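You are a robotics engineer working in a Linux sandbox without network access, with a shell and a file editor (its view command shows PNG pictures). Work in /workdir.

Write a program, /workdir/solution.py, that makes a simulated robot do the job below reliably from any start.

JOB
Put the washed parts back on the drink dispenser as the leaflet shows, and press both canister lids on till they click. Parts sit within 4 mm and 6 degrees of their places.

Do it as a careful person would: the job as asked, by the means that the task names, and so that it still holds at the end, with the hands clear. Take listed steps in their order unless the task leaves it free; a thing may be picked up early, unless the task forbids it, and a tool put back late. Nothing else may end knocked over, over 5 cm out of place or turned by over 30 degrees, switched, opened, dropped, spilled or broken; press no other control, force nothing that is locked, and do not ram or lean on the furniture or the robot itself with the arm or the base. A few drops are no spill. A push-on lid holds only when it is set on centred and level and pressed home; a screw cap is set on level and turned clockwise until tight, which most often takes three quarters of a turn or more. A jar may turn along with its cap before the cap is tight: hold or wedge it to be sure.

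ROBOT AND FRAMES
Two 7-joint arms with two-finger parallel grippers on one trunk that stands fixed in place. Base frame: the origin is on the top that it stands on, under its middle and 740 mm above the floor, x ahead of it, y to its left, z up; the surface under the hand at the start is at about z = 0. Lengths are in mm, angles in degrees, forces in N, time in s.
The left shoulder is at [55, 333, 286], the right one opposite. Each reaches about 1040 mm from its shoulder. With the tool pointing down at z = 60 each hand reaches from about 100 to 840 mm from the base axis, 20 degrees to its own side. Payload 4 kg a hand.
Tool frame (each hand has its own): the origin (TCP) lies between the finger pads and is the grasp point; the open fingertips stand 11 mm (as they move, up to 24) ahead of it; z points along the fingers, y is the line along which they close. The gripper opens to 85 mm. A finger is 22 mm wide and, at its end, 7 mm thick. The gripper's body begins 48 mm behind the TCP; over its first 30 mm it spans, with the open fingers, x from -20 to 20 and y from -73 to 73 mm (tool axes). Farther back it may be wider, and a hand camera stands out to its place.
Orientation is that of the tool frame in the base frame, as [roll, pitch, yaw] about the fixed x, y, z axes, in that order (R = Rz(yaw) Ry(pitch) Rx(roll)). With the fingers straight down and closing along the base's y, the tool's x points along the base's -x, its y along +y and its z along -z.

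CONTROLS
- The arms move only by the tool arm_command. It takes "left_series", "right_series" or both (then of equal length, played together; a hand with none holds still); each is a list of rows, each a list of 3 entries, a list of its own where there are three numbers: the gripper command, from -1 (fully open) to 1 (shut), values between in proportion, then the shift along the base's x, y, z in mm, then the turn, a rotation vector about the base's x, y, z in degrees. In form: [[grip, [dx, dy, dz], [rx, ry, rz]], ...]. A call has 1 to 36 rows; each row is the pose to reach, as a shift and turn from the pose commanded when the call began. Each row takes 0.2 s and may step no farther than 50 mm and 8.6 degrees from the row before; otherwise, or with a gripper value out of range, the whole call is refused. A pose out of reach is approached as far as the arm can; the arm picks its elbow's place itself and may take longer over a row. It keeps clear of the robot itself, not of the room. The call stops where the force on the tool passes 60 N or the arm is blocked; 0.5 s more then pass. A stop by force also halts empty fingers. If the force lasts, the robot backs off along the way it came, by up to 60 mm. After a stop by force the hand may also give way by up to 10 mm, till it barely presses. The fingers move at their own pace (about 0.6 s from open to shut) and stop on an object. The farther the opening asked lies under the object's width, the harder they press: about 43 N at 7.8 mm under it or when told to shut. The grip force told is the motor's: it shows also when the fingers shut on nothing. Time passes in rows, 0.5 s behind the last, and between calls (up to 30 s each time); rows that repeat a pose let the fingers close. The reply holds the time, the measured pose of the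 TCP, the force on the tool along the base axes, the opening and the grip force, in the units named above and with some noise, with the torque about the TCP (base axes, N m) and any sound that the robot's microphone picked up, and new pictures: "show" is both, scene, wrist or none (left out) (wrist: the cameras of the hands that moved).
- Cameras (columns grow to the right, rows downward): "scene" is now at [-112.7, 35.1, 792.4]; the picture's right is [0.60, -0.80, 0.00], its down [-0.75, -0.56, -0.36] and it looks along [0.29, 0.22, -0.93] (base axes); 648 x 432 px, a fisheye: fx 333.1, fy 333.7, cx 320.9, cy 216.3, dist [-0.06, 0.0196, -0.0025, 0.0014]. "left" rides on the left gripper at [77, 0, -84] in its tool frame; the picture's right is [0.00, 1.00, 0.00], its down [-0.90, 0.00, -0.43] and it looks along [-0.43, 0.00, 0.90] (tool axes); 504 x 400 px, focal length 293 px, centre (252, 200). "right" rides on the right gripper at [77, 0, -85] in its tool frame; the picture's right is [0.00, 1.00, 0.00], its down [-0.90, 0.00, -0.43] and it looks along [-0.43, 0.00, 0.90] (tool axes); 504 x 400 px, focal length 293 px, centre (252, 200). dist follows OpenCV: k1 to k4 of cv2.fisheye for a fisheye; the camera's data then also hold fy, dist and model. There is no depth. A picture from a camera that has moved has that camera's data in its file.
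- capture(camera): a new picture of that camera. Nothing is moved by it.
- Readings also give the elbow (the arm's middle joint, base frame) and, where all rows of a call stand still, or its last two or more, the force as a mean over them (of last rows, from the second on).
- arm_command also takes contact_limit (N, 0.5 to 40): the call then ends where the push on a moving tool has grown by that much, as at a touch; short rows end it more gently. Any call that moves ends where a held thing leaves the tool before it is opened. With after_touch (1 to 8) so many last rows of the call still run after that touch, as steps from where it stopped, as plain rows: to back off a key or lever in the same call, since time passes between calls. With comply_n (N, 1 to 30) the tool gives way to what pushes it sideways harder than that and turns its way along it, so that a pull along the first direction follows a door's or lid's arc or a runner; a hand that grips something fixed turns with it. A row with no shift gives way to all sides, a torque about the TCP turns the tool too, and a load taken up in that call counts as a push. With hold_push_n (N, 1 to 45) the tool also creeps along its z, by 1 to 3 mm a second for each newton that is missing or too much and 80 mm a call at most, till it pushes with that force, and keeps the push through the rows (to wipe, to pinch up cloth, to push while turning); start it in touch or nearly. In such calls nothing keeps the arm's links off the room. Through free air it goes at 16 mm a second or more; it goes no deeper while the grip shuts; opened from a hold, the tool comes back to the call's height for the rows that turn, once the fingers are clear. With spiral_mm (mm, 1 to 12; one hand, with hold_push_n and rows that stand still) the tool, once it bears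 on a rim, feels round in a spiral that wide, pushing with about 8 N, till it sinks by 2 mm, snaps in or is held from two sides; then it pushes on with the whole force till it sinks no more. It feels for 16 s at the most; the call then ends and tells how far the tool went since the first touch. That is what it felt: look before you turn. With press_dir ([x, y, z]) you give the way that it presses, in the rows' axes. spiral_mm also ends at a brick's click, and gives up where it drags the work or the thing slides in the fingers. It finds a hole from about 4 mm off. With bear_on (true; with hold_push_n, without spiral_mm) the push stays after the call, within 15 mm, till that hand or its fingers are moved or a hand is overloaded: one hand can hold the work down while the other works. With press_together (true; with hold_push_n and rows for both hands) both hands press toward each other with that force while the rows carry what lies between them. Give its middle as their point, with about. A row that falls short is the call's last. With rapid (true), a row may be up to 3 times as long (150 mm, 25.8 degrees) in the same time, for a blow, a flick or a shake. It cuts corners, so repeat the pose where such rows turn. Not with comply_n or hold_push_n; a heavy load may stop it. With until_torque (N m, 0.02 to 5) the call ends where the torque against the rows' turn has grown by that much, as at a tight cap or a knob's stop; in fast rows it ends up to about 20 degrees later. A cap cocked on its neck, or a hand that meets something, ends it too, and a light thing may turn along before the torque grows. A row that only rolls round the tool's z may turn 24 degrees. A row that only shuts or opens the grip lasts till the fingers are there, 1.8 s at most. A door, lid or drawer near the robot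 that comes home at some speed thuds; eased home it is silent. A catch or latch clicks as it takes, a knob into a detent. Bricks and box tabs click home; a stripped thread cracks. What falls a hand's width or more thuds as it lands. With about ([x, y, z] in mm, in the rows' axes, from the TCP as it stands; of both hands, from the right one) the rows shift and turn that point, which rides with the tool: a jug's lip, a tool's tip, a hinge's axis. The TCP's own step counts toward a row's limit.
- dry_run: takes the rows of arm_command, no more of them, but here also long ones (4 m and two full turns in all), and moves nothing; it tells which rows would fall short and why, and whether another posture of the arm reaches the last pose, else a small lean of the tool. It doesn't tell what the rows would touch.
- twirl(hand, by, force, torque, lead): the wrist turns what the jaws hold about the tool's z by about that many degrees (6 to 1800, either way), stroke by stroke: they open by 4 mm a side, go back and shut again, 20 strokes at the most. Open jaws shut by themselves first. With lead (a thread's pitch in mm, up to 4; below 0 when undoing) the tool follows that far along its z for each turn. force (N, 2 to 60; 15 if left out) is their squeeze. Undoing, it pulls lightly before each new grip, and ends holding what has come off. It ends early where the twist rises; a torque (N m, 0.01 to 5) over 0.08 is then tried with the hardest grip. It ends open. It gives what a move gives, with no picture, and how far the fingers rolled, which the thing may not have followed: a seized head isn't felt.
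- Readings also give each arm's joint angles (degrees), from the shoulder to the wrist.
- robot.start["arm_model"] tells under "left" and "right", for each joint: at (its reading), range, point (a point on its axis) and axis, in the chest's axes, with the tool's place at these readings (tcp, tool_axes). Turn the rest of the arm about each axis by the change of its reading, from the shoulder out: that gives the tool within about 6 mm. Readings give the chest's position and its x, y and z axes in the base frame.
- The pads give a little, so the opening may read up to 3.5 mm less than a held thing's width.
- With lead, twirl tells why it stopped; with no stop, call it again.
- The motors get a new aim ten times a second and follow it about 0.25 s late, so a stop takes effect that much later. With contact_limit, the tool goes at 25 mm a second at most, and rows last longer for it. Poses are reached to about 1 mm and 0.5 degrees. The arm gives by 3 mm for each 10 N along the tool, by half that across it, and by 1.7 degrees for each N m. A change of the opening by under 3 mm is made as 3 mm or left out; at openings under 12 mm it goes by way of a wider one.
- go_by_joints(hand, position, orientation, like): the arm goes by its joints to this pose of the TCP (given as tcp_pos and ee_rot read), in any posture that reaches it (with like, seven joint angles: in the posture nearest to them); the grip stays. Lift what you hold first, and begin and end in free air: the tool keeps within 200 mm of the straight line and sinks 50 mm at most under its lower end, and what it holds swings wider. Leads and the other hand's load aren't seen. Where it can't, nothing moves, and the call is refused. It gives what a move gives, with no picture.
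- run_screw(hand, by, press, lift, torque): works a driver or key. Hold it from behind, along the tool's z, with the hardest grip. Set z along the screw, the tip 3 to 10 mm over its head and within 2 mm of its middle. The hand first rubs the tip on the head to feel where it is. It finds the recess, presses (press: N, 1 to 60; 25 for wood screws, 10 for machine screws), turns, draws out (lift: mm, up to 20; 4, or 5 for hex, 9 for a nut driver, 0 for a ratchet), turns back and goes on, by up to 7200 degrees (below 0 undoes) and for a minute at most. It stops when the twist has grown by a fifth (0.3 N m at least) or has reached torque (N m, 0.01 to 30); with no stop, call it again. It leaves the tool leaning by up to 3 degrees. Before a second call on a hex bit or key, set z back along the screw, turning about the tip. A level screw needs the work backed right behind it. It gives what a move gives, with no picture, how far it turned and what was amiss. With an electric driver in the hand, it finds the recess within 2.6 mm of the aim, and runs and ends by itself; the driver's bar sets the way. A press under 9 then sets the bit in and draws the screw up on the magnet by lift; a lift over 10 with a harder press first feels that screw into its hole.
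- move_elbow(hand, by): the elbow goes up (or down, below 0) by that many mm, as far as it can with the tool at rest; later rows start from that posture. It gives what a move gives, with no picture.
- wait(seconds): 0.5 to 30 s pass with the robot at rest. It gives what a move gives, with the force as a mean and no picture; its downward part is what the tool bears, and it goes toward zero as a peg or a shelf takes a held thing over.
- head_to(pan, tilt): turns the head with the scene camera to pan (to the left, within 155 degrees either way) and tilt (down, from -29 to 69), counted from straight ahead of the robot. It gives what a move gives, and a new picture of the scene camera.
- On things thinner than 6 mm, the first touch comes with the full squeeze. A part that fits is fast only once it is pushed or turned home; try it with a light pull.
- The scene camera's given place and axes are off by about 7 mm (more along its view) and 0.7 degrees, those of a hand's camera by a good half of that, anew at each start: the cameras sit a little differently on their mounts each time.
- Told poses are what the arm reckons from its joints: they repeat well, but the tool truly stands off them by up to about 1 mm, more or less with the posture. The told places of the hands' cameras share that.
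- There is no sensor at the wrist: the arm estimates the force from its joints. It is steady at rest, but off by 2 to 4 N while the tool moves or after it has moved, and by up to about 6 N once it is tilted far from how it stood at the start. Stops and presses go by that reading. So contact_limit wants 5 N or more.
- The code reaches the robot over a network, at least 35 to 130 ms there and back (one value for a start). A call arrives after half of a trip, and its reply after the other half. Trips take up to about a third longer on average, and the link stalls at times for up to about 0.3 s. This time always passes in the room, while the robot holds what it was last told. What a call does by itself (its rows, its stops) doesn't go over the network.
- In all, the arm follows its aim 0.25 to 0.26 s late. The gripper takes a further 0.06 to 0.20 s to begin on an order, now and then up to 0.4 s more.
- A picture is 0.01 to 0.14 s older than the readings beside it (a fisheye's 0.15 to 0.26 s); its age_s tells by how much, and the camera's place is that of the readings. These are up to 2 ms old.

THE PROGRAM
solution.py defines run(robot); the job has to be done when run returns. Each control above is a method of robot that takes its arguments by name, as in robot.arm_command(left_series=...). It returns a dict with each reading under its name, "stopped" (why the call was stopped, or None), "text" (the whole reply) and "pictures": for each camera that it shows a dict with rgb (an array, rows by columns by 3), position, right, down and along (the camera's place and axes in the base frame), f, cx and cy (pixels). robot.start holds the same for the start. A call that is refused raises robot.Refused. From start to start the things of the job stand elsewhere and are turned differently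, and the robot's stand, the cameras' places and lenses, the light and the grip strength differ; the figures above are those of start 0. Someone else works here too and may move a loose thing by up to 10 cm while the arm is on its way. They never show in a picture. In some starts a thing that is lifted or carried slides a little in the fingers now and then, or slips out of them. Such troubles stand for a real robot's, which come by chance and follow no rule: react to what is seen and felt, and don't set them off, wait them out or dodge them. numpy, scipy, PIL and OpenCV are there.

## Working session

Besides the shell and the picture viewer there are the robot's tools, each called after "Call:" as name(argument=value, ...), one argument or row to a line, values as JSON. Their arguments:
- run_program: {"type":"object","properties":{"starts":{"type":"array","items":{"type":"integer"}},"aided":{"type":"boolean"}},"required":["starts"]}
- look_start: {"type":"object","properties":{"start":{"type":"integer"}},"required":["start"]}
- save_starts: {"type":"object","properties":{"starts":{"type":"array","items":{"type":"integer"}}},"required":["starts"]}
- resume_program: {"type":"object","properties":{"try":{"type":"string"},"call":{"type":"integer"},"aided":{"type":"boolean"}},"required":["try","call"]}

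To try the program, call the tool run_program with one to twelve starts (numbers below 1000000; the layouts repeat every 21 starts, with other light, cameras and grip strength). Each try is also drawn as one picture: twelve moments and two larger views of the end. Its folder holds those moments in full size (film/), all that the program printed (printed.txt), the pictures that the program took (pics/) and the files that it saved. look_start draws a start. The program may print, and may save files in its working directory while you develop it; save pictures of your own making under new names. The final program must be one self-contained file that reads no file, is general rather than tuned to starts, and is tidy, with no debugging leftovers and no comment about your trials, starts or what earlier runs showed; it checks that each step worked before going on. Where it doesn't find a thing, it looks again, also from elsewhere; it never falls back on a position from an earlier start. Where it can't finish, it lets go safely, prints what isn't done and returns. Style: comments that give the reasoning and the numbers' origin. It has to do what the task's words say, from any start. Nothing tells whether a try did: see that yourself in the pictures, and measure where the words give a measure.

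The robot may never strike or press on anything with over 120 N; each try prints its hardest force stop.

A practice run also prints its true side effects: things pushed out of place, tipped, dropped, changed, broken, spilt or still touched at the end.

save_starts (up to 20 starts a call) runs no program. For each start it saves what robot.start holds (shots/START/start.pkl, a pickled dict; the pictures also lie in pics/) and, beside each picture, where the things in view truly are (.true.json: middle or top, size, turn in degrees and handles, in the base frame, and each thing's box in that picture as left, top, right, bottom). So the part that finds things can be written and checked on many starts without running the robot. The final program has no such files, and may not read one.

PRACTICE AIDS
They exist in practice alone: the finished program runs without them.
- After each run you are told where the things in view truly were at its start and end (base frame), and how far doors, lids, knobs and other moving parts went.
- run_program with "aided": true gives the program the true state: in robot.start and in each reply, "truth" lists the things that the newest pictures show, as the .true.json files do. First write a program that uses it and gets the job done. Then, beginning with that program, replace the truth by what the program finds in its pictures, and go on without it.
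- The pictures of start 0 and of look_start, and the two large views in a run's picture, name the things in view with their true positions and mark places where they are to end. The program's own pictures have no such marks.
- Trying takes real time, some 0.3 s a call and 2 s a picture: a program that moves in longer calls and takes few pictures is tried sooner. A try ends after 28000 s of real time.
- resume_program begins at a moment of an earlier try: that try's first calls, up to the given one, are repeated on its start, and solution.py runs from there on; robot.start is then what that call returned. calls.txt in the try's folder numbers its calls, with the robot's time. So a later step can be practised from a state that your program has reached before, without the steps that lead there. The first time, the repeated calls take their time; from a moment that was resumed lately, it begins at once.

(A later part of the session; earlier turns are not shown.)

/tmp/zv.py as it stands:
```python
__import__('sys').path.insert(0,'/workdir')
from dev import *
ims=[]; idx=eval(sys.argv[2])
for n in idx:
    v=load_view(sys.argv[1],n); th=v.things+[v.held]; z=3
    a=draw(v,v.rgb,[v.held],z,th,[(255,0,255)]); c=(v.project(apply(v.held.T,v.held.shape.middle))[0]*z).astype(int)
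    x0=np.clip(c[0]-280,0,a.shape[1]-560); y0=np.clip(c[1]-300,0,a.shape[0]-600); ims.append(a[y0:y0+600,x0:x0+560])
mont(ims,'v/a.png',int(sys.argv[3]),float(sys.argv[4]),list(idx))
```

```bash
cd /workdir; for d in runs/017*; do echo == $d; grep -E "^>>|^PLAN|stopped|REFUSED|heard" $d/log.txt | cut -c1-260; done
```

```text
== runs/017_start12
PLAN 0.8s ('left', 'drip pan', 44, [ -5.4, -49.7,  34.7], [0.41, 0.0, -0.91], [ 69.1,  38. ,   0. , 124.5,  31.4,  37.3,  22.5], [-70.3,  34.5,   0. , 130.2, -12.7,  38.7,  -8.2])
>> the fingers did not close on the drip pan
PLAN 0.7s ('left', 'drip pan', 40, [ -5.4, -49.7,  34.7], [0.41, 0.0, -0.91], [ 68.9,  38. ,   0. , 124.6,  31.6,  37.2,  22.6], [-70.3,  34.5,   0. , 130.2, -12.7,  38.7,  -8.2])
>> the drip pan is not where it was
PLAN 0.8s ('right', 'drip pan', 47, [  5.4, -49.7,  34.7], [-0.41, 0.0, -0.91], [ 72.7,  54. ,   0. ,  79.5,  -5.8,  70.1, -10.4], [  86.7,   73.8,   25. ,   31.5,  -32.7,   54.6, -160.2])
>> drip pan peck 0 0 short [-0.   0.9  0.5  0.1  0.  -0. ]
>>    sits [-2.3 -0.   0.  -0.  -0.   0.1] 0.66 0
PLAN 0.5s ('left', 'cup grid', 49, [  0. , -10. ,  32.5], [0.0, 0.0, -1.0], [ 78.5,  37.8,   0. , 113.8,   0. ,  28.4, -91.3], [ -68.5,   25. ,  -25. ,  144.4,   39.5,   16.3, -172.8])
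  #93 339s t=287.3 arm_command left_series=7 rows to 1.00 [ -0.3   0.1 -19.1] [-0.2 -0.3 -0. ] contact_limit=8 -> [211.9 502.4  59.5] q [ -58.   23.  -12.  144.   21.   14. -153.] w 12.1 F [1.1 0.8 1.2] stopped in row 7 (left hand): the force on the tool chang
>> cup grid peck 0 0 short [ 0.1  0.2  2.5  0.1 -0.  -0.1]
  #95 343s t=288.8 arm_command left_series=2 rows to 1.00 [-0.1 -0.2 -5.5] [-0.1  0.   0.1] contact_limit=8 -> [211.8 502.4  59.5] q [ -58.   23.  -12.  144.   21.   14. -153.] w 12.1 F [0.5 1.  2. ] stopped in row 2 (left hand): the force on the tool changed 
>> cup grid peck 0 0 short [-0.1  0.2  2.6  0.1 -0.  -0.2]
  #98 348s t=291.6 arm_command left_series=4 rows to 1.00 [ 0.1 -0.1 -9.4] [-0.1 -0.1  0.1] contact_limit=8 -> [211.9 501.   59.7] q [ -58.   23.  -12.  144.   20.   14. -153.] w 12.1 F [ 0.6 -0.3  1.1] stopped in row 4 (left hand): the force on the tool chang
>> cup grid peck 1.5 0 short [ 0.1 -1.1  2.8 -0.1 -0.   0.1]
  #101 352s t=294.3 arm_command left_series=4 rows to 1.00 [-0.3  0.5 -9.2] [ 0.2  0.  -0.1] contact_limit=8 -> [212.  503.2  59.5] q [ -59.   23.  -12.  144.   20.   15. -152.] w 12.1 F [ 0.9 -0.3  1.4] stopped in row 3 (left hand): the force on the tool chan
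>> cup grid peck -1.5 0 short [ 0.   1.1  2.6 -0.2 -0.   0.2]
  #104 357s t=297.0 arm_command left_series=4 rows to 1.00 [ 0.6 -0.  -9.7] [ 0.1 -0.   0.3] contact_limit=8 -> [213.3 502.5  59.6] q [ -58.   23.  -12.  144.   20.   14. -152.] w 12.1 F [0.1 0.3 1. ] stopped in row 3 (left hand): the force on the tool changed
>> cup grid peck 0 1.5 short [ 1.3  0.3  2.7  0.   0.  -0.1]
  #107 363s t=300.1 arm_command left_series=4 rows to 1.00 [ 0.1  0.4 -9.6] [-0.  -0.   0.1] contact_limit=8 -> [211.2 502.6  59.5] q [ -58.   23.  -12.  144.   20.   14. -152.] w 12.1 F [-0.4  0.2  2.4] stopped in row 4 (left hand): the force on the tool chan
>> cup grid peck 0 -1.5 short [-0.9  0.7  2.6  0.1  0.   0. ]
  #110 367s t=302.8 arm_command left_series=4 rows to 1.00 [ 1.   0.7 -9.6] [-0.  -0.1 -0. ] contact_limit=8 -> [213.5 500.1  59.6] q [ -57.   23.  -11.  144.   19.   14. -152.] w 12.1 F [ 0.9 -0.9  1.8] stopped in row 4 (left hand): the force on the tool chan
>> cup grid peck 1.5 1.5 short [ 1.7 -1.6  2.7  0.   0.   0.1]
  #113 373s t=305.5 arm_command left_series=3 rows to 1.00 [-0.1 -0.4 -9. ] [-0.  -0.  -0.1] contact_limit=8 -> [210.7 503.7  59.8] q [ -58.   23.  -11.  144.   19.   14. -151.] w 12.1 F [1.2 0.6 1.5] stopped in row 3 (left hand): the force on the tool changed
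>> cup grid peck -1.5 -1.5 short [-1.   1.6  2.8  0.1  0.   0.1]
  #116 378s t=308.1 arm_command left_series=4 rows to 1.00 [-0.  -0.2 -9.9] [ 0.  -0.  -0.1] contact_limit=8 -> [209.7 500.6  59.4] q [ -57.   23.  -11.  145.   19.   14. -151.] w 12.1 F [-0.7  0.9  1.3] stopped in row 3 (left hand): the force on the tool chan
>> cup grid peck 1.5 -1.5 short [-1.6 -1.2  2.5 -0.   0.   0. ]
>>    sits [-1.2 -0.7  0.  -0.  -0.  -0.2] 0.74 0
PLAN 0.2s ('left', 'bowl bridge', 30, [ 0. ,  2.8, 37.3], [-0.0, -0.21, -0.98], [  23.5,   29.6,    0. ,  142.9,   40.9,   16.6, -155.8], [ -35. ,   11.9,    0. ,  125.9,    8.7,   52.4, -150.9])
  #137 429s t=348.0 arm_command left_series=8 rows to 1.00 [ -0.3  -0.2 -23.3] [ 0.4 -0.1  0.1] contact_limit=8 -> [238.5 500.9 161.9] q [ -34.   12.    2.  126.    8.   52. -150.] w 12.1 F [1.1 0.1 2.6] stopped in row 8 (left hand): the force on the tool chan
>> bowl bridge peck 0 0 short [ 0.4  0.1  0.2  0.2  0.  -0. ]
>>    sits [-0.5  0.6  0.  -0.  -0.  -0.1] 0.6 0
PLAN 1.1s ('left', 'mixing funnel', 26, [ 0. ,  0. , 56.4], [0.0, 0.0, -1.0], [ -44.6,   59.7,    0. ,   55.1,    0. ,   65.2, -150.4], [ -51. ,    7.9,    0. ,  127.5,   -0. ,   44.6, -159. ])
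  #156 471s t=382.1 arm_command left_series=10 rows to 1.00 [ -0.3   0.3 -27.5] [ 0.1 -0.4  0.1] contact_limit=8 -> [237.  545.8 169.1] q [ -50.    8.    2.  127.   -1.   45. -158.] w 53.6 F [0.7 0.  1.8] stopped in row 10 (left hand): the force on the tool ch
>> mixing funnel peck 0 0 short [-0.1 -0.6 -0.1 -0.  -0.1 -0. ]
>>    sits [-1.2  1.1 -0.  -0.  -0.   0. ] 0.67 0
PLAN 0.6s ('left', 'mixing funnel', 29, [ 2. ,  0. , 58.3], [-0.21, 0.0, -0.98], [ -31.7,   51.7,    0. ,   74.4,    7. ,   64.3, -151.9], [ -24.5,    6.7,    0. ,  130.3,    9.6,   52.7, -146.9])
  #176 521s t=416.6 arm_command left_series=10 rows to 1.00 [  0.3  -0.4 -28.3] [-0.3 -0.1  0.2] contact_limit=8 -> [237.9 455.4 171.4] q [ -24.    7.    1.  130.   10.   53. -147.] w 53.3 F [-0.5  0.   1.7] stopped in row 10 (left hand): the force on the tool
>> mixing funnel peck 0 0 short [-0.4  0.4 -0.  -0.2  0.  -0.2]
>>    sits [-0.4 -0.3  0.  -0.  -0.   0. ] 0.66 0
PLAN 0.7s ('left', 'steam hood', 23, [ 0. ,  0. , 29.4], [0.0, 0.0, -1.0], [ -70.6,   61.3,    0. ,   57.1,   -0. ,   61.6, -139.4], [ -51. ,    6.6,    0. ,  126.3,    0. ,   47.1, -159.1])
  #198 567s t=453.3 arm_command left_series=6 rows to 1.00 [ -0.1   0.8 -16. ] [0.1 0.1 0.3] contact_limit=8 -> [238.2 547.5 180.2] q [ -48.    7.    3.  126.   -1.   47. -158.] w 53.9 F [ 1.2 -0.1  2. ] stopped in row 6 (left hand): the force on the tool chan
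>> steam hood peck 0 0 short [ 0.   0.3 -0.2 -0.1 -0.1  0.3]
>>    sits [-2.7  2.2 -0.  -0.  -0.  -0. ] 0.52 0
PLAN 0.4s ('left', 'steam hood', 28, [ 2. ,  0. , 31.3], [-0.21, 0.0, -0.98], [ -81.5,   37.3,    0. ,  118.6,   12.6,   34.5, -154.6], [ -27.5,    6.5,    0. ,  127.7,    6.6,   56.7, -156.6])
  #217 607s t=482.6 arm_command left_series=6 rows to 1.00 [ -0.4   0.1 -16. ] [-0.2 -0.1 -0.3] contact_limit=8 -> [239.2 455.3 182.5] q [ -30.    7.   -3.  127.    7.   57. -158.] w 53.3 F [1.4 0.6 2.4] stopped in row 6 (left hand): the force on the tool chan
>> steam hood peck 0 0 short [-0.1 -0.3 -0.1  0.2  0.1 -0.2]
>>    sits [-0.7  0.4  0.  -0.  -0.  -0. ] 0.59 0
PLAN 0.3s ('left', 'cocoa canister', 37, [ 0. , 40.5, 92.3], [0.0, 0.0, -1.0], [-53.4,  31.2,   0. , 109.6,  -0. ,  39.1, -34.6], [-35.4,  12. ,   0. , 102.6,   0. ,  65.4, -54.6])
>> cocoa canister peck 0 0 short [ 0.5  0.3 -1.  -0.1 -0.1  0.2]
>>    sits [-1.1  0.1 -0.  -0.  -0.   0.2] 0.62 0
PLAN 0.2s ('left', 'malt canister', 17, [ 0. , -3. , 85.6], [0.0, 0.0, -1.0], [ -65.4,   37.6,    0. ,   97.9,    0. ,   44.5, -126.2], [ -26. ,    1.5,    0. ,  116.3,    0. ,   62.2, -153.9])
  #255 678s t=549.6 arm_command left_series=6 rows to 1.00 [ -0.    0.1 -16.2] [ 0.1 -0.   0. ] contact_limit=8 -> [321.8 455.5 250.7] q [ -24.    2.    2.  116.   -0.   63. -154.] w 58.0 F [ 0.  -0.5  1.6] stopped in row 6 (left hand): the force on the tool c
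>> malt canister peck 0 0 short [ 0.5  0.3 -0.2 -0.1 -0.1 -0. ]
>>    sits [-0.5  0.7  0.  -0.  -0.   0. ] 0.72 0
PLAN 0.4s ('left', 'powder rotor', 25, [ 0. ,  0. , 76.5], [0.0, 0.0, -1.0], [ -63.9,   49.7,    0. ,   73.5,   -0. ,   56.8, -133.5], [-39.3,   8.6,   0. , 109.1,   0. ,  62.3, -50.4])
>> powder rotor peck 0 0 short [ 0.8  1.   0.4 -0.3 -0.3  0.2]
>>    sits [-1.8 -1.5 -0.  -0.  -0.  -0.2] 0.5 0
PLAN 0.2s ('left', 'powder rotor', 23, [ 0. ,  0. , 76.5], [0.0, 0.0, -1.0], [-49. ,  46.3,   0. ,  81.1,   0. ,  52.6, -43.1], [-25.7,   2.2,   0. , 116.4,   0. ,  61.4, -64.4])
  #306 747s t=627.2 arm_command left_series=7 rows to 1.00 [  0.   -0.9 -19.5] [0.4 0.1 0. ] contact_limit=8 -> [323.6 454.3 246.7] q [-24.   2.  -1. 117.   3.  61. -68.] w 12.1 F [0.  0.4 1.4] stopped in row 7 (left hand): the force on the tool changed by as 
>> powder rotor peck 0 0 short [ 1.1 -0.5  2.5  0.   0.3 -0.3]
>>    sits [-2.1 -1.6  0.  -0.  -0.  -0.7] 0.48 0
PLAN 0.4s ('left', 'canister lid', 24, [ 0. ,  0. , 28.6], [0.0, 0.0, -1.0], [ 26.5,  38.4,   0. , 113.7,  -0. ,  27.9, -11.9], [ -39.4,    6.7,    0. ,  105.3,    0. ,   68. , -140.7])
  #324 775s t=662.6 arm_command left_series=6 rows to 1.00 [ -0.3  -0.1 -15.4] [ 0.1  0.2 -0. ] contact_limit=8 -> [326.2 546.5 278.7] q [ -37.    7.    3.  105.    0.   68. -141.] w 58.0 F [ 0.  -0.6  2.3] stopped in row 6 (left hand): the force on the tool c
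>> canister lid peck 0 0 short [0.7 0.1 0.2 0.2 0.1 0.1]
>>    sits [-1.3  0.3 -0.  -0.  -0.  -0.3] 0.77 0
  #331 787s t=673.7 arm_command left_series=19 rows to 1.00 [ -0.3   0.5 -18.5] [ 0.1  0.  -0. ] contact_limit=36 -> [325.4 545.8 290.6] q [ -36.    6.    3.  104.    0.   70. -140.] w 0.0 F [-3.8 -6.7 30.5]  heard: snap
>> pressed [-3.8 -6.7 30.5] 1
PLAN 0.2s ('left', 'canister lid', 22, [ 0. ,  0. , 28.6], [0.0, 0.0, -1.0], [  44.9,   43.7,    0. ,   99.6,    0. ,   36.7, -160.9], [ -25.6,    0.4,    0. ,  112.2,    0. ,   67.4, -154.7])
  #353 816s t=708.5 arm_command left_series=6 rows to 1.00 [  0.3  -0.5 -15.1] [ 0.5 -0.1 -0.3] contact_limit=8 -> [322.9 456.  278.2] q [ -12.   -0.   14.  112.    0.   68. -154.] w 58.0 F [-0.4 -0.5  2.2] stopped in row 6 (left hand): the force on the tool c
>> canister lid peck 0 0 short [ 0.7 -0.   0.3  0.1  0.  -0.2]
>>    sits [-0.6 -0.1  0.  -0.  -0.  -0.1] 0.85 0
  #360 827s t=719.8 arm_command left_series=20 rows to 1.00 [ -0.4  -0.5 -19.2] [ 0.1 -0.1 -0.1] contact_limit=36 -> [325.2 457.1 290.8] q [ -12.   -1.   13.  111.    0.   70. -154.] w 0.0 F [-4.6 -1.4 31.6]  heard: snap
>> pressed [-4.6 -1.4 31.6] 1
== runs/017_start2
PLAN 0.7s ('right', 'drip pan', 57, [-55.2, -49.7,  34.1], [-0.21, 0.0, -0.98], [  61.6,   34.1,    0. ,  127.1,   32.6,   22.7, -123.5], [80.6, 65.9,  0. , 44.3, -2.3, 58. , 10.3])
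>> drip pan peck 0 0 short [-0.5  0.8 -0.9  0.3 -0.2 -0.1]
>>    sits [-0.5 -1.  -0.   0.   0.  -0.1] 0.5 0
PLAN 0.5s ('right', 'cup grid', 41, [ 0. , -3.5, 32.5], [0.0, 0.0, -1.0], [74.5, 43.6,  0. , 98.8, -0. , 37.7, 31.8], [ 76.9,  68.4,   0. ,  35.1,  -0. ,  76.6, 102.7])
>> the fingers did not close on the cup grid
PLAN 0.5s ('right', 'cup grid', 40, [ 0. , -3.5, 32.5], [0.0, 0.0, -1.0], [74.3, 43.5,  0. , 98.9, -0. , 37.6, 31.9], [ 76.9,  68.4,   0. ,  35.1,  -0. ,  76.6, 102.7])
>> the cup grid has been moved
PLAN 0.5s ('right', 'cup grid', 40, [ 0. , -3.5, 32.5], [0.0, 0.0, -1.0], [ 81.6,  41.5,   0. , 103.9,  -0. ,  34.6,  24.8], [ 76.9,  68.4,   0. ,  35.1,  -0. ,  76.6, 102.7])
>> cup grid peck 0 0 short [-0.8  0.8  2.5  0.1 -0.4  0.1]
>>    sits [-1.5 -0.5  0.  -0.   0.  -0.9] 0.8 0
PLAN 0.5s ('left', 'bowl bridge', 20, [-0. , -2.8, 37.3], [0.0, 0.21, -0.98], [  8.6,  42.3,   0. , 102.5,  -2. ,  47.1,  -5.5], [ -5.1,   5.7,   0. , 133.9,   1.2,  52.3,   3.9])
  #101 351s t=294.8 arm_command left_series=8 rows to 1.00 [ -0.4  -0.2 -23.1] [-0.1 -0.  -0. ] contact_limit=8 -> [242.2 349.5 162.1] q [ -2.   6.   4. 134.   1.  52.   5.] w 11.9 F [-1.6 -1.7  0.8] stopped in row 8 (left hand): the force on the tool changed 
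>> bowl bridge peck 0 0 short [-1.1 -0.2  0.1  0.1  0.3 -0. ]
>>    sits [ 2.4 -0.2  0.  -0.   0.  -0.1] 0.58 0
PLAN 1.3s ('left', 'mixing funnel', 27, [-2. ,  0. , 58.3], [0.21, 0.0, -0.98], [-32.3,  41. ,   0. ,  99.3,   0.6,  51.6,   1.8], [-19. ,   5.8,   0. , 131.3,   1. ,  54.8,   3.3])
  #120 396s t=326.6 arm_command left_series=10 rows to 1.00 [  0.3   0.2 -27.6] [ 0.3 -0.1 -0.1] contact_limit=8 -> [241.6 393.3 171.8] q [-23.   6.  -5. 131.   2.  55.   2.] w 54.0 F [-0.2 -0.7  0.9] stopped in row 10 (left hand): the force on the tool change
>> mixing funnel peck 0 0 short [-0.6 -0.   0.   0.1 -0.1 -0.3]
>>    sits [ 3.8  1.8  0.  -0.   0.   0. ] 0.59 0
PLAN 0.8s ('left', 'mixing funnel', 39, [-2. ,  0. , 58.3], [0.21, 0.0, -0.98], [-73.6,  54.2,   0. ,  68.7,   6.2,  67.8,  25.7], [ 13.4,   4.2,   0. , 133.2,   4.2,  54.2,  13.6])
  #141 456s t=374.9 arm_command left_series=10 rows to 1.00 [ -0.4   0.2 -27.9] [-0.2 -0.1  0.1] contact_limit=8 -> [240.3 301.8 171.3] q [  6.   5.  -9. 133.   5.  54.  12.] w 54.0 F [-0.8 -0.1  1.2] stopped in row 10 (left hand): the force on the tool change
>> mixing funnel peck 0 0 short [-0.   0.5 -0.4  0.2  0.1 -0.1]
>>    sits [ 4.5  1.6 -0.  -0.   0.   0. ] 0.56 0
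PLAN 1.8s ('left', 'steam hood', 31, [-2. ,  0. , 31.3], [0.21, 0.0, -0.98], [-97.9,  39.2,   0. , 113. ,   7.4,  39.2,  16.7], [ -5.1,   0.4,   0. , 134.5,  11.4,  53.5,  42.5])
  #160 504s t=410.1 arm_command left_series=6 rows to 1.00 [ -0.1   0.2 -15.6] [-0.1  0.1  0. ] contact_limit=8 -> [242.  389.7 187.2] q [ -6.  -0.  -2. 134.  11.  55.  41.] w 54.0 F [ 0.7 -0.1  0.6] stopped in row 6 (left hand): the force on the tool changed 
>> steam hood peck 0 0 short [-1.1  2.4  5.3 -6.5 -7.1 -0. ]
  #167 521s t=418.6 arm_command left_series=6 rows to 1.00 [  0.   -0.4 -16.2] [ 0.2  0.2 -0.2] contact_limit=8 -> [243.4 388.7 181.7] q [ -4.  10.  -3. 128.  13.  62.  22.] w 54.0 F [-0.8 -1.5  0.1] stopped in row 6 (left hand): the force on the tool changed 
>> steam hood peck 0 0 short [-0.8  0.6 -0.2 -0.1  0.   0.3]
>>    sits [ 5.7  2.2  0.  -0.   0.  -0. ] 0.46 0
>> the steam hood does not sit in its place
PLAN 0.6s ('left', 'steam hood', 46, [-3.8,  0. , 32.1], [0.41, 0.0, -0.91], [  0.8,  11.1,   0. , 126.7,  12.9,  64. ,  21.6], [  5.4,   8.6,   0. , 130.1,  17.3,  61.3,  28.9])
  #181 547s t=437.6 arm_command left_series=6 rows to 1.00 [ -0.3  -0.  -15.7] [ 0.  -0.1 -0.1] contact_limit=8 -> [242.3 386.8 182.5] q [  4.  10.  -3. 129.  17.  62.  27.] w 54.0 F [-1.3 -1.   2.1] stopped in row 6 (left hand): the force on the tool changed 
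>> steam hood peck 0 0 short [-0.3 -0.1  0.6 -0.   0.1  0.1]
>>    sits [5.  1.7 0.  0.  0.  0. ] 0.46 0
>> the steam hood does not sit in its place
PLAN 0.6s ('left', 'steam hood', 46, [-3.8,  0. , 32.1], [0.41, 0.0, -0.91], [  0.7,  11. ,   0. , 126.8,  12.8,  64. ,  21.5], [  5.4,   8.6,   0. , 130. ,  17.2,  61.4,  28.7])
  #199 579s t=459.2 arm_command left_series=6 rows to 1.00 [  0.1   0.4 -15.7] [-0.2  0.4  0.1] contact_limit=8 -> [242.7 386.4 183. ] q [  4.   9.  -3. 129.  17.  62.  27.] w 52.9 F [-0.6 -0.4  0.7] stopped in row 6 (left hand): the force on the tool changed 
>> steam hood peck 0 0 short [-0.4 -0.3  0.4 -0.1  0.1 -0. ]
>>    sits [3.7 1.6 0.  0.  0.  0. ] 0.48 0
PLAN 1.7s ('left', 'steam hood', 45, [-5.5,  0. , 32. ], [0.59, 0.0, -0.81], [-133.6,   42.4,    0. ,  136. ,   -1.3,   37.7,   -0.1], [ 27.2,  21. ,   0. , 120.2,  11. ,  73.7,  11.8])
  #225 637s t=504.2 arm_command left_series=6 rows to 1.00 [ -0.6  -0.3 -15.6] [ 0.2  0.1 -0.3] contact_limit=8 -> [243.6 296.7 188. ] q [ 26.  21.  -0. 119.  11.  75.  12.] w 53.2 F [ 0.3 -0.4  1.5] stopped in row 6 (left hand): the force on the tool changed 
>> steam hood peck 0 0 short [ -3.1   2.5   7.3 -10.5 -10.6   0. ]
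>> the steam hood could not be set down
  #240 670s t=528.0 arm_command left_series=9 rows to 1.00 [  0.2   0.4 -95.6] [-0.1  0.1 -0.2] contact_limit=8 -> [208.7 107.6  64.8] q [ 78.  52.  -2. 104.  22.  74.  10.] w 0.0 F [ 0.3 -0.4 -0.2] stopped in row 8 (left hand): the held thing left the tool; t
>> the steam hood slipped out
PLAN 0.9s ('right', 'steam hood', 25, [ 0. ,  0. , 29.4], [0.0, 0.0, -1.0], [ 71.5,  46.5,   0. ,  92.4,  -0. ,  41.1, -41.5], [74.2, 55.2,  0. , 41.4,  0. , 83.4, 60.6])
>> the left arm finds no place aside
PLAN 0.9s ('right', 'steam hood', 25, [ 0. ,  0. , 29.4], [0.0, 0.0, -1.0], [ 71.5,  46.5,   0. ,  92.4,  -0. ,  41.1, -41.5], [74.2, 55.2,  0. , 41.4,  0. , 83.4, 60.6])
>> the left arm finds no place aside
PLAN 0.9s ('right', 'steam hood', 25, [ 0. ,  0. , 29.4], [0.0, 0.0, -1.0], [ 71.5,  46.5,   0. ,  92.4,  -0. ,  41.1, -41.5], [74.2, 55.2,  0. , 41.4,  0. , 83.4, 60.6])
>> the left arm finds no place aside
PLAN 0.9s ('right', 'steam hood', 25, [ 0. ,  0. , 29.4], [0.0, 0.0, -1.0], [ 71.5,  46.5,   0. ,  92.4,  -0. ,  41.1, -41.5], [74.2, 55.2,  0. , 41.4,  0. , 83.4, 60.6])
>> the left arm finds no place aside
PLAN 0.9s ('right', 'steam hood', 25, [ 0. ,  0. , 29.4], [0.0, 0.0, -1.0], [ 71.5,  46.5,   0. ,  92.4,  -0. ,  41.1, -41.5], [74.2, 55.2,  0. , 41.4,  0. , 83.4, 60.6])
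>> the left arm finds no place aside
PLAN 0.9s ('right', 'steam hood', 25, [ 0. ,  0. , 29.4], [0.0, 0.0, -1.0], [ 71.5,  46.5,   0. ,  92.4,  -0. ,  41.1, -41.5], [74.2, 55.2,  0. , 41.4,  0. , 83.4, 60.6])
>> the left arm finds no place aside
PLAN 0.9s ('right', 'steam hood', 25, [ 0. ,  0. , 29.4], [0.0, 0.0, -1.0], [ 71.5,  46.5,   0. ,  92.4,  -0. ,  41.1, -41.5], [74.2, 55.2,  0. , 41.4,  0. , 83.4, 60.6])
>> the left arm finds no place aside
>> Not done: steam hood, cocoa canister, malt canister, powder rotor, powder rotor, canister lid, canister lid
```

```bash
cd /workdir; grep -E "^>>|^PLAN|^measure|^refresh|^FOUND|leaflet|  view" runs/017_start2/log.txt | awk '/view/{v=$2; next} {print v, $0}' | cut -c1-250 | sed 's/  */ /g' | head -120
```

```text
10 leaflet 0.09690753335807727 [629.5 16.9 134.6]
10 FOUND 
10 leaflet [625.1 15.6 135.5] -90.9 [-1.73, -7.27, -0.83, -0.23, -0.5, 0.22] [1.93, -2.79, 3.81, -0.07, 0.02, -0.52]
10 PLAN 0.7s ('right', 'drip pan', 57, [-55.2, -49.7, 34.1], [-0.21, 0.0, -0.98], [ 61.6, 34.1, 0. , 127.1, 32.6, 22.7, -123.5], [80.6, 65.9, 0. , 44.3, -2.3, 58. , 10.3])
11 refresh 0.2s True drip pan [202. -80.2 -0. ] [0.62, 0.73] ([-1. , -0.2, -0. , -0.4], 0)
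12 measure 0.9s sup 0.45 in hand [-54.7 -49.5 36.2] [ -0. -0.1 167.7] err ([-0.6, -0.2, -0.3, -0. ], 1) ('dispenser', [-0.2, -0.8, -0. , -0. ])
13 measure 0.8s sup 0.46 in hand [-55.7 -49.7 36.2] [ -0. -0.1 170.6] err ([-0.3, -0.3, 2.1, -0.1], 2) ('dispenser', [-0.5, -0.5, -0. , -0.1])
14 measure 1.2s sup 0.48 in hand [-55.7 -49.7 36.2] [ -0. -0.1 170.6] err ([ 0.7, -0.3, -0.6, -0. ], 0) ('dispenser', [-0.7, -0.6, -0. , -0.2])
15 measure 0.7s sup 0.51 in hand [-55.8 -49.7 36.1] [ -0. -0.1 170.6] err ([ 0. , -0.2, 0. , -0.1], 1) ('dispenser', [-0.1, -1.5, -0. , -0.5])
16 measure 0.7s sup 0.53 in hand [-55.8 -49.7 36. ] [ -0. -0.1 170.6] err ([ 0.4, -0.6, 0.3, 0.4], 1) ('dispenser', [ 0.1, -1.3, -0. , -0.4])
17 measure 0.7s sup 0.58 in hand [-55.8 -49.6 36. ] [ 0. -0.1 170.6] err ([-0.1, -0.2, -0.9, 0.5], 0) ('dispenser', [ 0.4, -1.4, -0. , -0.4])
17 >> drip pan peck 0 0 short [-0.5 0.8 -0.9 0.3 -0.2 -0.1]
18 >> sits [-0.5 -1. -0. 0. 0. -0.1] 0.5 0
18 PLAN 0.5s ('right', 'cup grid', 41, [ 0. , -3.5, 32.5], [0.0, 0.0, -1.0], [74.5, 43.6, 0. , 98.8, -0. , 37.7, 31.8], [ 76.9, 68.4, 0. , 35.1, -0. , 76.6, 102.7])
19 refresh 0.2s True cup grid [190.3 130.4 0. ] [0.7, 1.0] ([ 0.3, -1.6, 0. , 0.2], 0)
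19 >> the fingers did not close on the cup grid
19 PLAN 0.5s ('right', 'cup grid', 40, [ 0. , -3.5, 32.5], [0.0, 0.0, -1.0], [74.3, 43.5, 0. , 98.9, -0. , 37.6, 31.9], [ 76.9, 68.4, 0. , 35.1, -0. , 76.6, 102.7])
20 refresh 0.2s True cup grid [126.3 119.2 0. ] [0.68, 1.0] ([ 0.3, -0.8, 0. , 0.5], 0)
20 >> the cup grid has been moved
20 PLAN 0.5s ('right', 'cup grid', 40, [ 0. , -3.5, 32.5], [0.0, 0.0, -1.0], [ 81.6, 41.5, 0. , 103.9, -0. , 34.6, 24.8], [ 76.9, 68.4, 0. , 35.1, -0. , 76.6, 102.7])
21 refresh 0.3s True cup grid [127.1 119.1 0. ] [0.71, 1.0] ([ 1.1, -0.9, 0. , 0.2], 0)
22 measure 1.5s sup 0.56 in hand [-0.2 -3.3 30.8] [-90.2 -0. 180. ] err ([ 1.5, -0.4, 0.5, -0.5], 0) ('dispenser', [ 0. , -0.8, -0. , -0. ]) ('pan', [-0.4, -0.6, -0. , 0.3])
23 measure 1.1s sup 0.54 in hand [-0.2 -3.1 35. ] [ -90.1 -0. -180. ] err ([ 1.5, 0.3, 3. , -0.5], 1) ('dispenser', [ 0.1, -0.4, -0. , -0. ]) ('pan', [ 0.1, -0.8, -0. , 0.6])
24 measure 1.2s sup 0.54 in hand [-0.2 -3.1 35.1] [ -90.1 -0.1 -179.9] err ([ 0.7, 0.2, 3.2, -0.5], 1) ('dispenser', [ 0.4, -0.6, -0. , 0.3]) ('pan', [ 0.1, 0.4, -0. , 0.5])
25 measure 1.2s sup 0.54 in hand [-0.2 -3.2 35.2] [ -90.1 -0.1 -179.9] err ([ 0.8, -0.1, 2.7, -0.4], 1) ('dispenser', [ 0.3, -0.2, -0. , 0.4]) ('pan', [ 0.1, 0.5, -0. , 0.5])
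26 measure 1.5s sup 0.58 in hand [-0.2 -3. 35.1] [ -90.1 -0.1 -179.9] err ([ 1. , -0.7, 1.5, 0.5], 0) ('dispenser', [ 0.4, -0. , -0. , 0.3]) ('pan', [0.6, 0.4, 0. , 0.4])
26 >> cup grid peck 0 0 short [-0.8 0.8 2.5 0.1 -0.4 0.1]
27 >> sits [-1.5 -0.5 0. -0. 0. -0.9] 0.8 0
27 PLAN 0.5s ('left', 'bowl bridge', 20, [-0. , -2.8, 37.3], [0.0, 0.21, -0.98], [ 8.6, 42.3, 0. , 102.5, -2. , 47.1, -5.5], [ -5.1, 5.7, 0. , 133.9, 1.2, 52.3, 3.9])
28 refresh 0.1s True bowl bridge [452.8 261.1 -0. ] [0.64, 1.0] ([ 0.8, -1.9, -0. , -0.5], 0)
29 measure 1.4s sup 0.62 in hand [-0.1 -4.1 36.9] [ -90.1 -0.2 -168.2] err ([-0.7, -0.4, 0.6, 0.2], 0) ('dispenser', [ 0.9, -0.2, -0. , 0.2])
30 measure 0.7s sup 0.62 in hand [-0.1 -4.3 37. ] [ -90.1 -0.2 -168.2] err ([-0.5, 0.1, 0.2, 0.3], 0) ('dispenser', [ 0.9, -0.2, -0. , 0. ])
31 measure 0.8s sup 0.63 in hand [-0.1 -4.3 37. ] [ -90.1 -0.2 -168.2] err ([-0.1, 0.1, 0.1, -0. ], 0) ('dispenser', [ 1.1, -0.2, -0. , -0. ])
32 measure 1.1s sup 0.72 in hand [-0.1 -4.4 37. ] [ -90.1 -0.2 -168.2] err ([-0.4, 0.7, 0.2, -0. ], 0) ('dispenser', [ 1.4, -0.2, -0. , -0. ])
32 >> bowl bridge peck 0 0 short [-1.1 -0.2 0.1 0.1 0.3 -0. ]
33 >> sits [ 2.4 -0.2 0. -0. 0. -0.1] 0.58 0
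33 PLAN 1.3s ('left', 'mixing funnel', 27, [-2. , 0. , 58.3], [0.21, 0.0, -0.98], [-32.3, 41. , 0. , 99.3, 0.6, 51.6, 1.8], [-19. , 5.8, 0. , 131.3, 1. , 54.8, 3.3])
34 refresh 0.1s True mixing funnel [407.5 549.7 -0. ] [0.63, 1.0] ([ 1.5, -1.3, -0. , -2. ], 0)
35 measure 1.0s sup 0.44 in hand [-2.8 0.2 58.7] [ -0. 0.3 -167.9] err ([-0.2, -0.4, -0.2, -2. ], 0) ('dispenser', [ 1. , 0.1, -0. , -0. ]) ('bridge', [ 0.9, -1.5, 0. , -0.1])
36 measure 0.9s sup 0.43 in hand [-3. 0.1 58.7] [ -0. 0.3 -167.9] err ([-0.5, 0.1, 0.1, -2. ], 1) ('dispenser', [ 0.9, 0.2, -0. , 0.1]) ('bridge', [ 0.9, -1.5, 0. , -0.1])
37 measure 0.9s sup 0.44 in hand [-3. 0.1 58.8] [ -0. 0.3 -167.9] err ([-0.1, -0.6, 0.6, -2. ], 1) ('dispenser', [ 1. , 0.2, -0. , 0.2]) ('bridge', [ 1.2, -1.2, 0. , -0.1])
38 measure 0.8s sup 0.53 in hand [-3. 0.2 58.8] [ -0. 0.3 -167.9] err ([-0.2, -0.2, 0. , -1.4], 0) ('dispenser', [ 1.5, 0.1, -0. , 0.2]) ('bridge', [ 1.3, -1.3, 0. , -0.1])
38 >> mixing funnel peck 0 0 short [-0.6 -0. 0. 0.1 -0.1 -0.3]
39 >> sits [ 3.8 1.8 0. -0. 0. 0. ] 0.59 0
39 PLAN 0.8s ('left', 'mixing funnel', 39, [-2. , 0. , 58.3], [0.21, 0.0, -0.98], [-73.6, 54.2, 0. , 68.7, 6.2, 67.8, 25.7], [ 13.4, 4.2, 0. , 133.2, 4.2, 54.2, 13.6])
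40 refresh 0.1s True mixing funnel [185.4 862.2 -0. ] [0.64, 1.0] ([ 0.4, -1.8, -0. , 2. ], 0)
41 measure 0.9s sup 0.47 in hand [-2. 0. 58.8] [ 0.1 -0.1 -167.9] err ([-1.4, 0.4, -0.1, 2.3], 0) ('dispenser', [ 0.5, -0.2, -0. , 0.2]) ('bridge', [ 0.6, -1.7, 0. , -0.1])
42 measure 0.9s sup 0.43 in hand [-2. 0. 58.7] [ 0.1 -0.1 -167.9] err ([-1. , 1. , -0.3, 1.9], 0) ('dispenser', [ 0.4, -0.1, -0. , 0.1]) ('bridge', [ 0.7, -1.8, 0. , -0.1])
43 measure 0.9s sup 0.44 in hand [-2. 0. 58.7] [ 0.1 -0.1 -167.9] err ([-1. , 0.3, -0.1, 1.9], 0) ('dispenser', [ 0.5, 0. , -0. , 0.1]) ('bridge', [ 0.7, -1.7, 0. , -0. ])
44 measure 0.9s sup 0.55 in hand [-1.8 0. 58.7] [ 0.1 -0.1 -167.9] err ([-0.3, -0.1, -0.4, 1.9], 0) ('dispenser', [ 0.6, 0.3, -0. , 0.1]) ('bridge', [ 0.8, -1.7, 0. , -0.1])
44 >> mixing funnel peck 0 0 short [-0. 0.5 -0.4 0.2 0.1 -0.1]
45 >> sits [ 4.5 1.6 -0. -0. 0. 0. ] 0.56 0
45 PLAN 1.8s ('left', 'steam hood', 31, [-2. , 0. , 31.3], [0.21, 0.0, -0.98], [-97.9, 39.2, 0. , 113. , 7.4, 39.2, 16.7], [ -5.1, 0.4, 0. , 134.5, 11.4, 53.5, 42.5])
46 refresh 0.1s True steam hood [ -9.8 676. 0. ] [0.61, 1.0] ([ 1.2, -1. , 0. , 7. ], 0)
47 measure 1.0s sup 0.42 in hand [-2. 0.1 31.6] [ -0.1 0.2 -167.9] err ([-0.5, 0. , -0.1, 6.3], 0) ('dispenser', [ 0.3, 0. , -0. , -0. ]) ('funnel', [ 0.9, -2.2, -0. , -0.8])
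48 measure 0.9s sup 0.43 in hand [-1.9 0.1 31.7] [ -0.1 0.2 -167.9] err ([-0.9, 0.7, -0.4, 6.2], 0) ('dispenser', [ 0.4, -0.2, -0. , 0.1]) ('funnel', [ 0.9, -2.2, -0. , -0.8])
49 measure 0.9s sup 0.48 in hand [-4.8 0.1 30.9] [ -0.1 0.2 -158.4] err ([ 0.5, -0.4, 4.9, 6.2], 9) ('dispenser', [ 0.3, -0.2, -0. , 0.1]) ('funnel', [ 0.8, -2.3, -0. , -1.8])
49 >> steam hood peck 0 0 short [-1.1 2.4 5.3 -6.5 -7.1 -0. ]
50 measure 1.0s sup 0.41 in hand [-4.8 0.1 30.9] [ -0.1 0.2 -158.4] err ([-0.2, -0.3, -0.2, 5.9], 1) ('dispenser', [-0.2, 0.3, -0. , -0.2]) ('funnel', [ 0.8, -2.2, -0. , -0.8])
51 measure 1.2s sup 0.41 in hand [-4.7 0.1 30.9] [ -0.1 0.2 -158.4] err ([-0.8, -0.2, 0.2, 6.4], 0) ('dispenser', [ 0.3, 0.2, -0. , -0.3]) ('funnel', [ 1.1, -2.5, -0. , -0.8])
52 measure 1.1s sup 0.45 in hand [-4.7 0.1 30.9] [ -0.1 0.2 -158.4] err ([-0.7, 0.1, -0.2, 6.5], 0) ('dispenser', [ 0.5, 0.2, -0. , -0.3]) ('funnel', [ 1.1, -2.5, -0. , -1.8])
52 >> steam hood peck 0 0 short [-0.8 0.6 -0.2 -0.1 0. 0.3]
53 >> sits [ 5.7 2.2 0. -0. 0. -0. ] 0.46 0
53 >> the steam hood does not sit in its place
53 PLAN 0.6s ('left', 'steam hood', 46, [-3.8, 0. , 32.1], [0.41, 0.0, -0.91], [ 0.8, 11.1, 0. , 126.7, 12.9, 64. , 21.6], [ 5.4, 8.6, 0. , 130.1, 17.3, 61.3, 28.9])
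54 measure 1.2s sup 0.30 in hand [-5.3 0. 31. ] [ -0.1 0.1 -155.6] err ([ 0.1, -0. , 1.2, 4.5], 2) ('dispenser', [ 0.3, -0.3, -0. , -0.1]) ('funnel', [ 1. , -2.5, -0. , -1.8])
55 measure 0.9s sup 0.30 in hand [-5.2 -0.1 31.1] [ -0.1 0.1 -155.6] err ([ 0.1, -0.6, 1.7, 5.3], 2) ('dispenser', [ 0.2, -0.4, -0. , 0.3]) ('funnel', [ 0.8, -2.6, -0. , -1.8])
56 measure 0.9s sup 0.43 in hand [-5.4 -0.1 30.9] [ -0.1 0.1 -155.6] err ([-0.6, -0.5, 0.6, 5.3], 2) ('dispenser', [ 0.3, -0.1, -0. , 0. ]) ('funnel', [-0.3, -2.4, -0. , -0.8])
56 >> steam hood peck 0 0 short [-0.3 -0.1 0.6 -0. 0.1 0.1]
57 >> sits [5. 1.7 0. 0. 0. 0. ] 0.46 0
57 >> the steam hood does not sit in its place
57 PLAN 0.6s ('left', 'steam hood', 46, [-3.8, 0. , 32.1], [0.41, 0.0, -0.91], [ 0.7, 11. , 0. , 126.8, 12.8, 64. , 21.5], [ 5.4, 8.6, 0. , 130. , 17.2, 61.4, 28.7])
58 measure 0.9s sup 0.41 in hand [-6.3 0.1 31.6] [ 0.1 0.2 -156. ] err ([ 0.1, -0.9, 0.7, 4.2], 1) ('dispenser', [-0.3, -1.6, -0. , -0.1]) ('funnel', [ 0.6, -1.8, -0. , -0.8])
59 measure 0.9s sup 0.40 in hand [-6.3 0.1 31.6] [ 0.1 0.2 -156. ] err ([-0.6, 0.2, 0.8, 4.2], 1) ('dispenser', [-0.5, -2.3, -0. , -0.1]) ('funnel', [ 0.8, -2.4, -0. , -0.8])
60 measure 1.0s sup 0.42 in hand [-6.3 0. 31.6] [ 0.1 0.1 -156. ] err ([-0.7, 0.2, 1. , 4.2], 1) ('dispenser', [-0.4, -2.3, -0. , -0.1]) ('funnel', [ 0.9, -2.4, -0. , -0.8])
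61 measure 0.8s sup 0.41 in hand [-6.3 0. 31.6] [ 0.1 0.1 -156. ] err ([0.1, 0.5, 0.7, 4.1], 1) ('dispenser', [-0.3, -2.2, -0. , -0.2]) ('funnel', [ 1. , -2.3, -0. , -0.8])
62 measure 1.0s sup 0.47 in hand [-6.2 0. 31.6] [ 0.1 0.1 -156. ] err ([-0.8, -0.2, 0.4, 4.2], 1) ('dispenser', [ 0.1, -2.1, -0. , -0.4]) ('funnel', [-0.3, -0.9, -0. , 3.2])
62 >> steam hood peck 0 0 short [-0.4 -0.3 0.4 -0.1 0.1 -0. ]
63 >> sits [3.7 1.6 0. 0. 0. 0. ] 0.48 0
63 PLAN 1.7s ('left', 'steam hood', 45, [-5.5, 0. , 32. ], [0.59, 0.0, -0.81], [-133.6, 42.4, 0. , 136. , -1.3, 37.7, -0.1], [ 27.2, 21. , 0. , 120.2, 11. , 73.7, 11.8])
64 refresh 0.1s True steam hood [ -8.2 411.6 -0. ] [0.49, 1.0] ([ 0.8, -0.4, -0. , 7. ], 0)
65 measure 1.0s sup 0.39 in hand [-5.2 -0.1 31.9] [ -0.3 -0.2 -144.3] err ([-1.2, 0.1, 0.2, 7.3], 0) ('dispenser', [ 0.3, -2.1, -0. , -0.1]) ('funnel', [ 1. , -2.3, -0. , 2.1])
66 measure 1.0s sup 0.39 in hand [-5.2 -0.1 31.9] [ -0.3 -0.2 -144.3] err ([-0.5, 0.4, -0.1, 6.9], 0) ('dispenser', [ 0.7, -2. , -0. , -0.2]) ('funnel', [ 1.6, -2.7, -0. , 2.1])
67 measure 0.9s sup 0.41 in hand [-5.2 -0. 31.9] [ -0.3 -0.2 -144.3] err ([-1. , 0.3, 0.5, 7.5], 0) ('dispenser', [ 0.3, -1.8, -0. , -0.2]) ('funnel', [ 1.2, -2.4, -0. , 2.1])
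68 measure 0.9s sup 0.41 in hand [-5.2 -0.1 31.9] [ -0.3 -0.2 -144.3] err ([-0.5, 0.7, 0.7, 6.8], 0) ('dispenser', [ 0.4, -2.1, -0. , -0.2]) ('funnel', [ 1.3, -2.8, -0. , 2.1])
69 measure 0.9s sup 0.35 in hand [-8.6 -0.2 29.7] [ -0.3 -0.2 -129.4] err ([ 2.1, -1.9, 8.1, -6.8], 11) ('dispenser', [ 0.5, -1.8, -0. , -0.2]) ('funnel', [ 1.5, -1.9, -0. , 2.1])
69 >> steam hood peck 0 0 short [ -3.1 2.5 7.3 -10.5 -10.6 0. ]
69 >> the steam hood could not be set down
70 measure 0.9s sup 0.36 in hand [-27.5 -0.3 28.9] [ -0.3 -0.1 -129.4] err ([ 4.7, 18.7, 3.4, -7.1], 5)
71 measure 0.8s sup 0.36 in hand [-27.5 -0.3 28.7] [ -0.3 -0.1 -129.4] err ([ 4.9, 18.3, 4.7, -7. ], 5)
72 measure 1.2s sup 0.39 in hand [-42.8 -0.3 28.5] [ -0.3 -0.1 -129.4] err ([ 8.6, 32.5, 4.2, 7.5], 5)
73 measure 0.8s sup 0.37 in hand [-42.8 -0.3 28.4] [ -0.3 -0.1 -129.4] err ([ 8.5, 33. , 4.6, -7. ], 5)
73 >> the steam hood slipped out
74 PLAN 0.9s ('right', 'steam hood', 25, [ 0. , 0. , 29.4], [0.0, 0.0, -1.0], [ 71.5, 46.5, 0. , 92.4, -0. , 41.1, -41.5], [74.2, 55.2, 0. , 41.4, 0. , 83.4, 60.6])
74 >> the left arm finds no place aside
74 PLAN 0.9s ('right', 'steam hood', 25, [ 0. , 0. , 29.4], [0.0, 0.0, -1.0], [ 71.5, 46.5, 0. , 92.4, -0. , 41.1, -41.5], [74.2, 55.2, 0. , 41.4, 0. , 83.4, 60.6])
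74 >> the left arm finds no place aside
74 PLAN 0.9s ('right', 'steam hood', 25, [ 0. , 0. , 29.4], [0.0, 0.0, -1.0], [ 71.5, 46.5, 0. , 92.4, -0. , 41.1, -41.5], [74.2, 55.2, 0. , 41.4, 0. , 83.4, 60.6])
74 >> the left arm finds no place aside
74 PLAN 0.9s ('right', 'steam hood', 25, [ 0. , 0. , 29.4], [0.0, 0.0, -1.0], [ 71.5, 46.5, 0. , 92.4, -0. , 41.1, -41.5], [74.2, 55.2, 0. , 41.4, 0. , 83.4, 60.6])
74 >> the left arm finds no place aside
74 PLAN 0.9s ('right', 'steam hood', 25, [ 0. , 0. , 29.4], [0.0, 0.0, -1.0], [ 71.5, 46.5, 0. , 92.4, -0. , 41.1, -41.5], [74.2, 55.2, 0. , 41.4, 0. , 83.4, 60.6])
74 >> the left arm finds no place aside
74 PLAN 0.9s ('right', 'steam hood', 25, [ 0. , 0. , 29.4], [0.0, 0.0, -1.0], [ 71.5, 46.5, 0. , 92.4, -0. , 41.1, -41.5], [74.2, 55.2, 0. , 41.4, 0. , 83.4, 60.6])
74 >> the left arm finds no place aside
74 PLAN 0.9s ('right', 'steam hood', 25, [ 0. , 0. , 29.4], [0.0, 0.0, -1.0], [ 71.5, 46.5, 0. , 92.4, -0. , 41.1, -41.5], [74.2, 55.2, 0. , 41.4, 0. , 83.4, 60.6])
74 >> the left arm finds no place aside
74 >> Not done: steam hood, cocoa canister, malt canister, powder rotor, powder rotor, canister lid, canister lid
```

```bash
cd /workdir; python3 /tmp/zv.py 017_start2 "[36,38,42,48,49,66]" 3 1
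```

```text
(no output)
```

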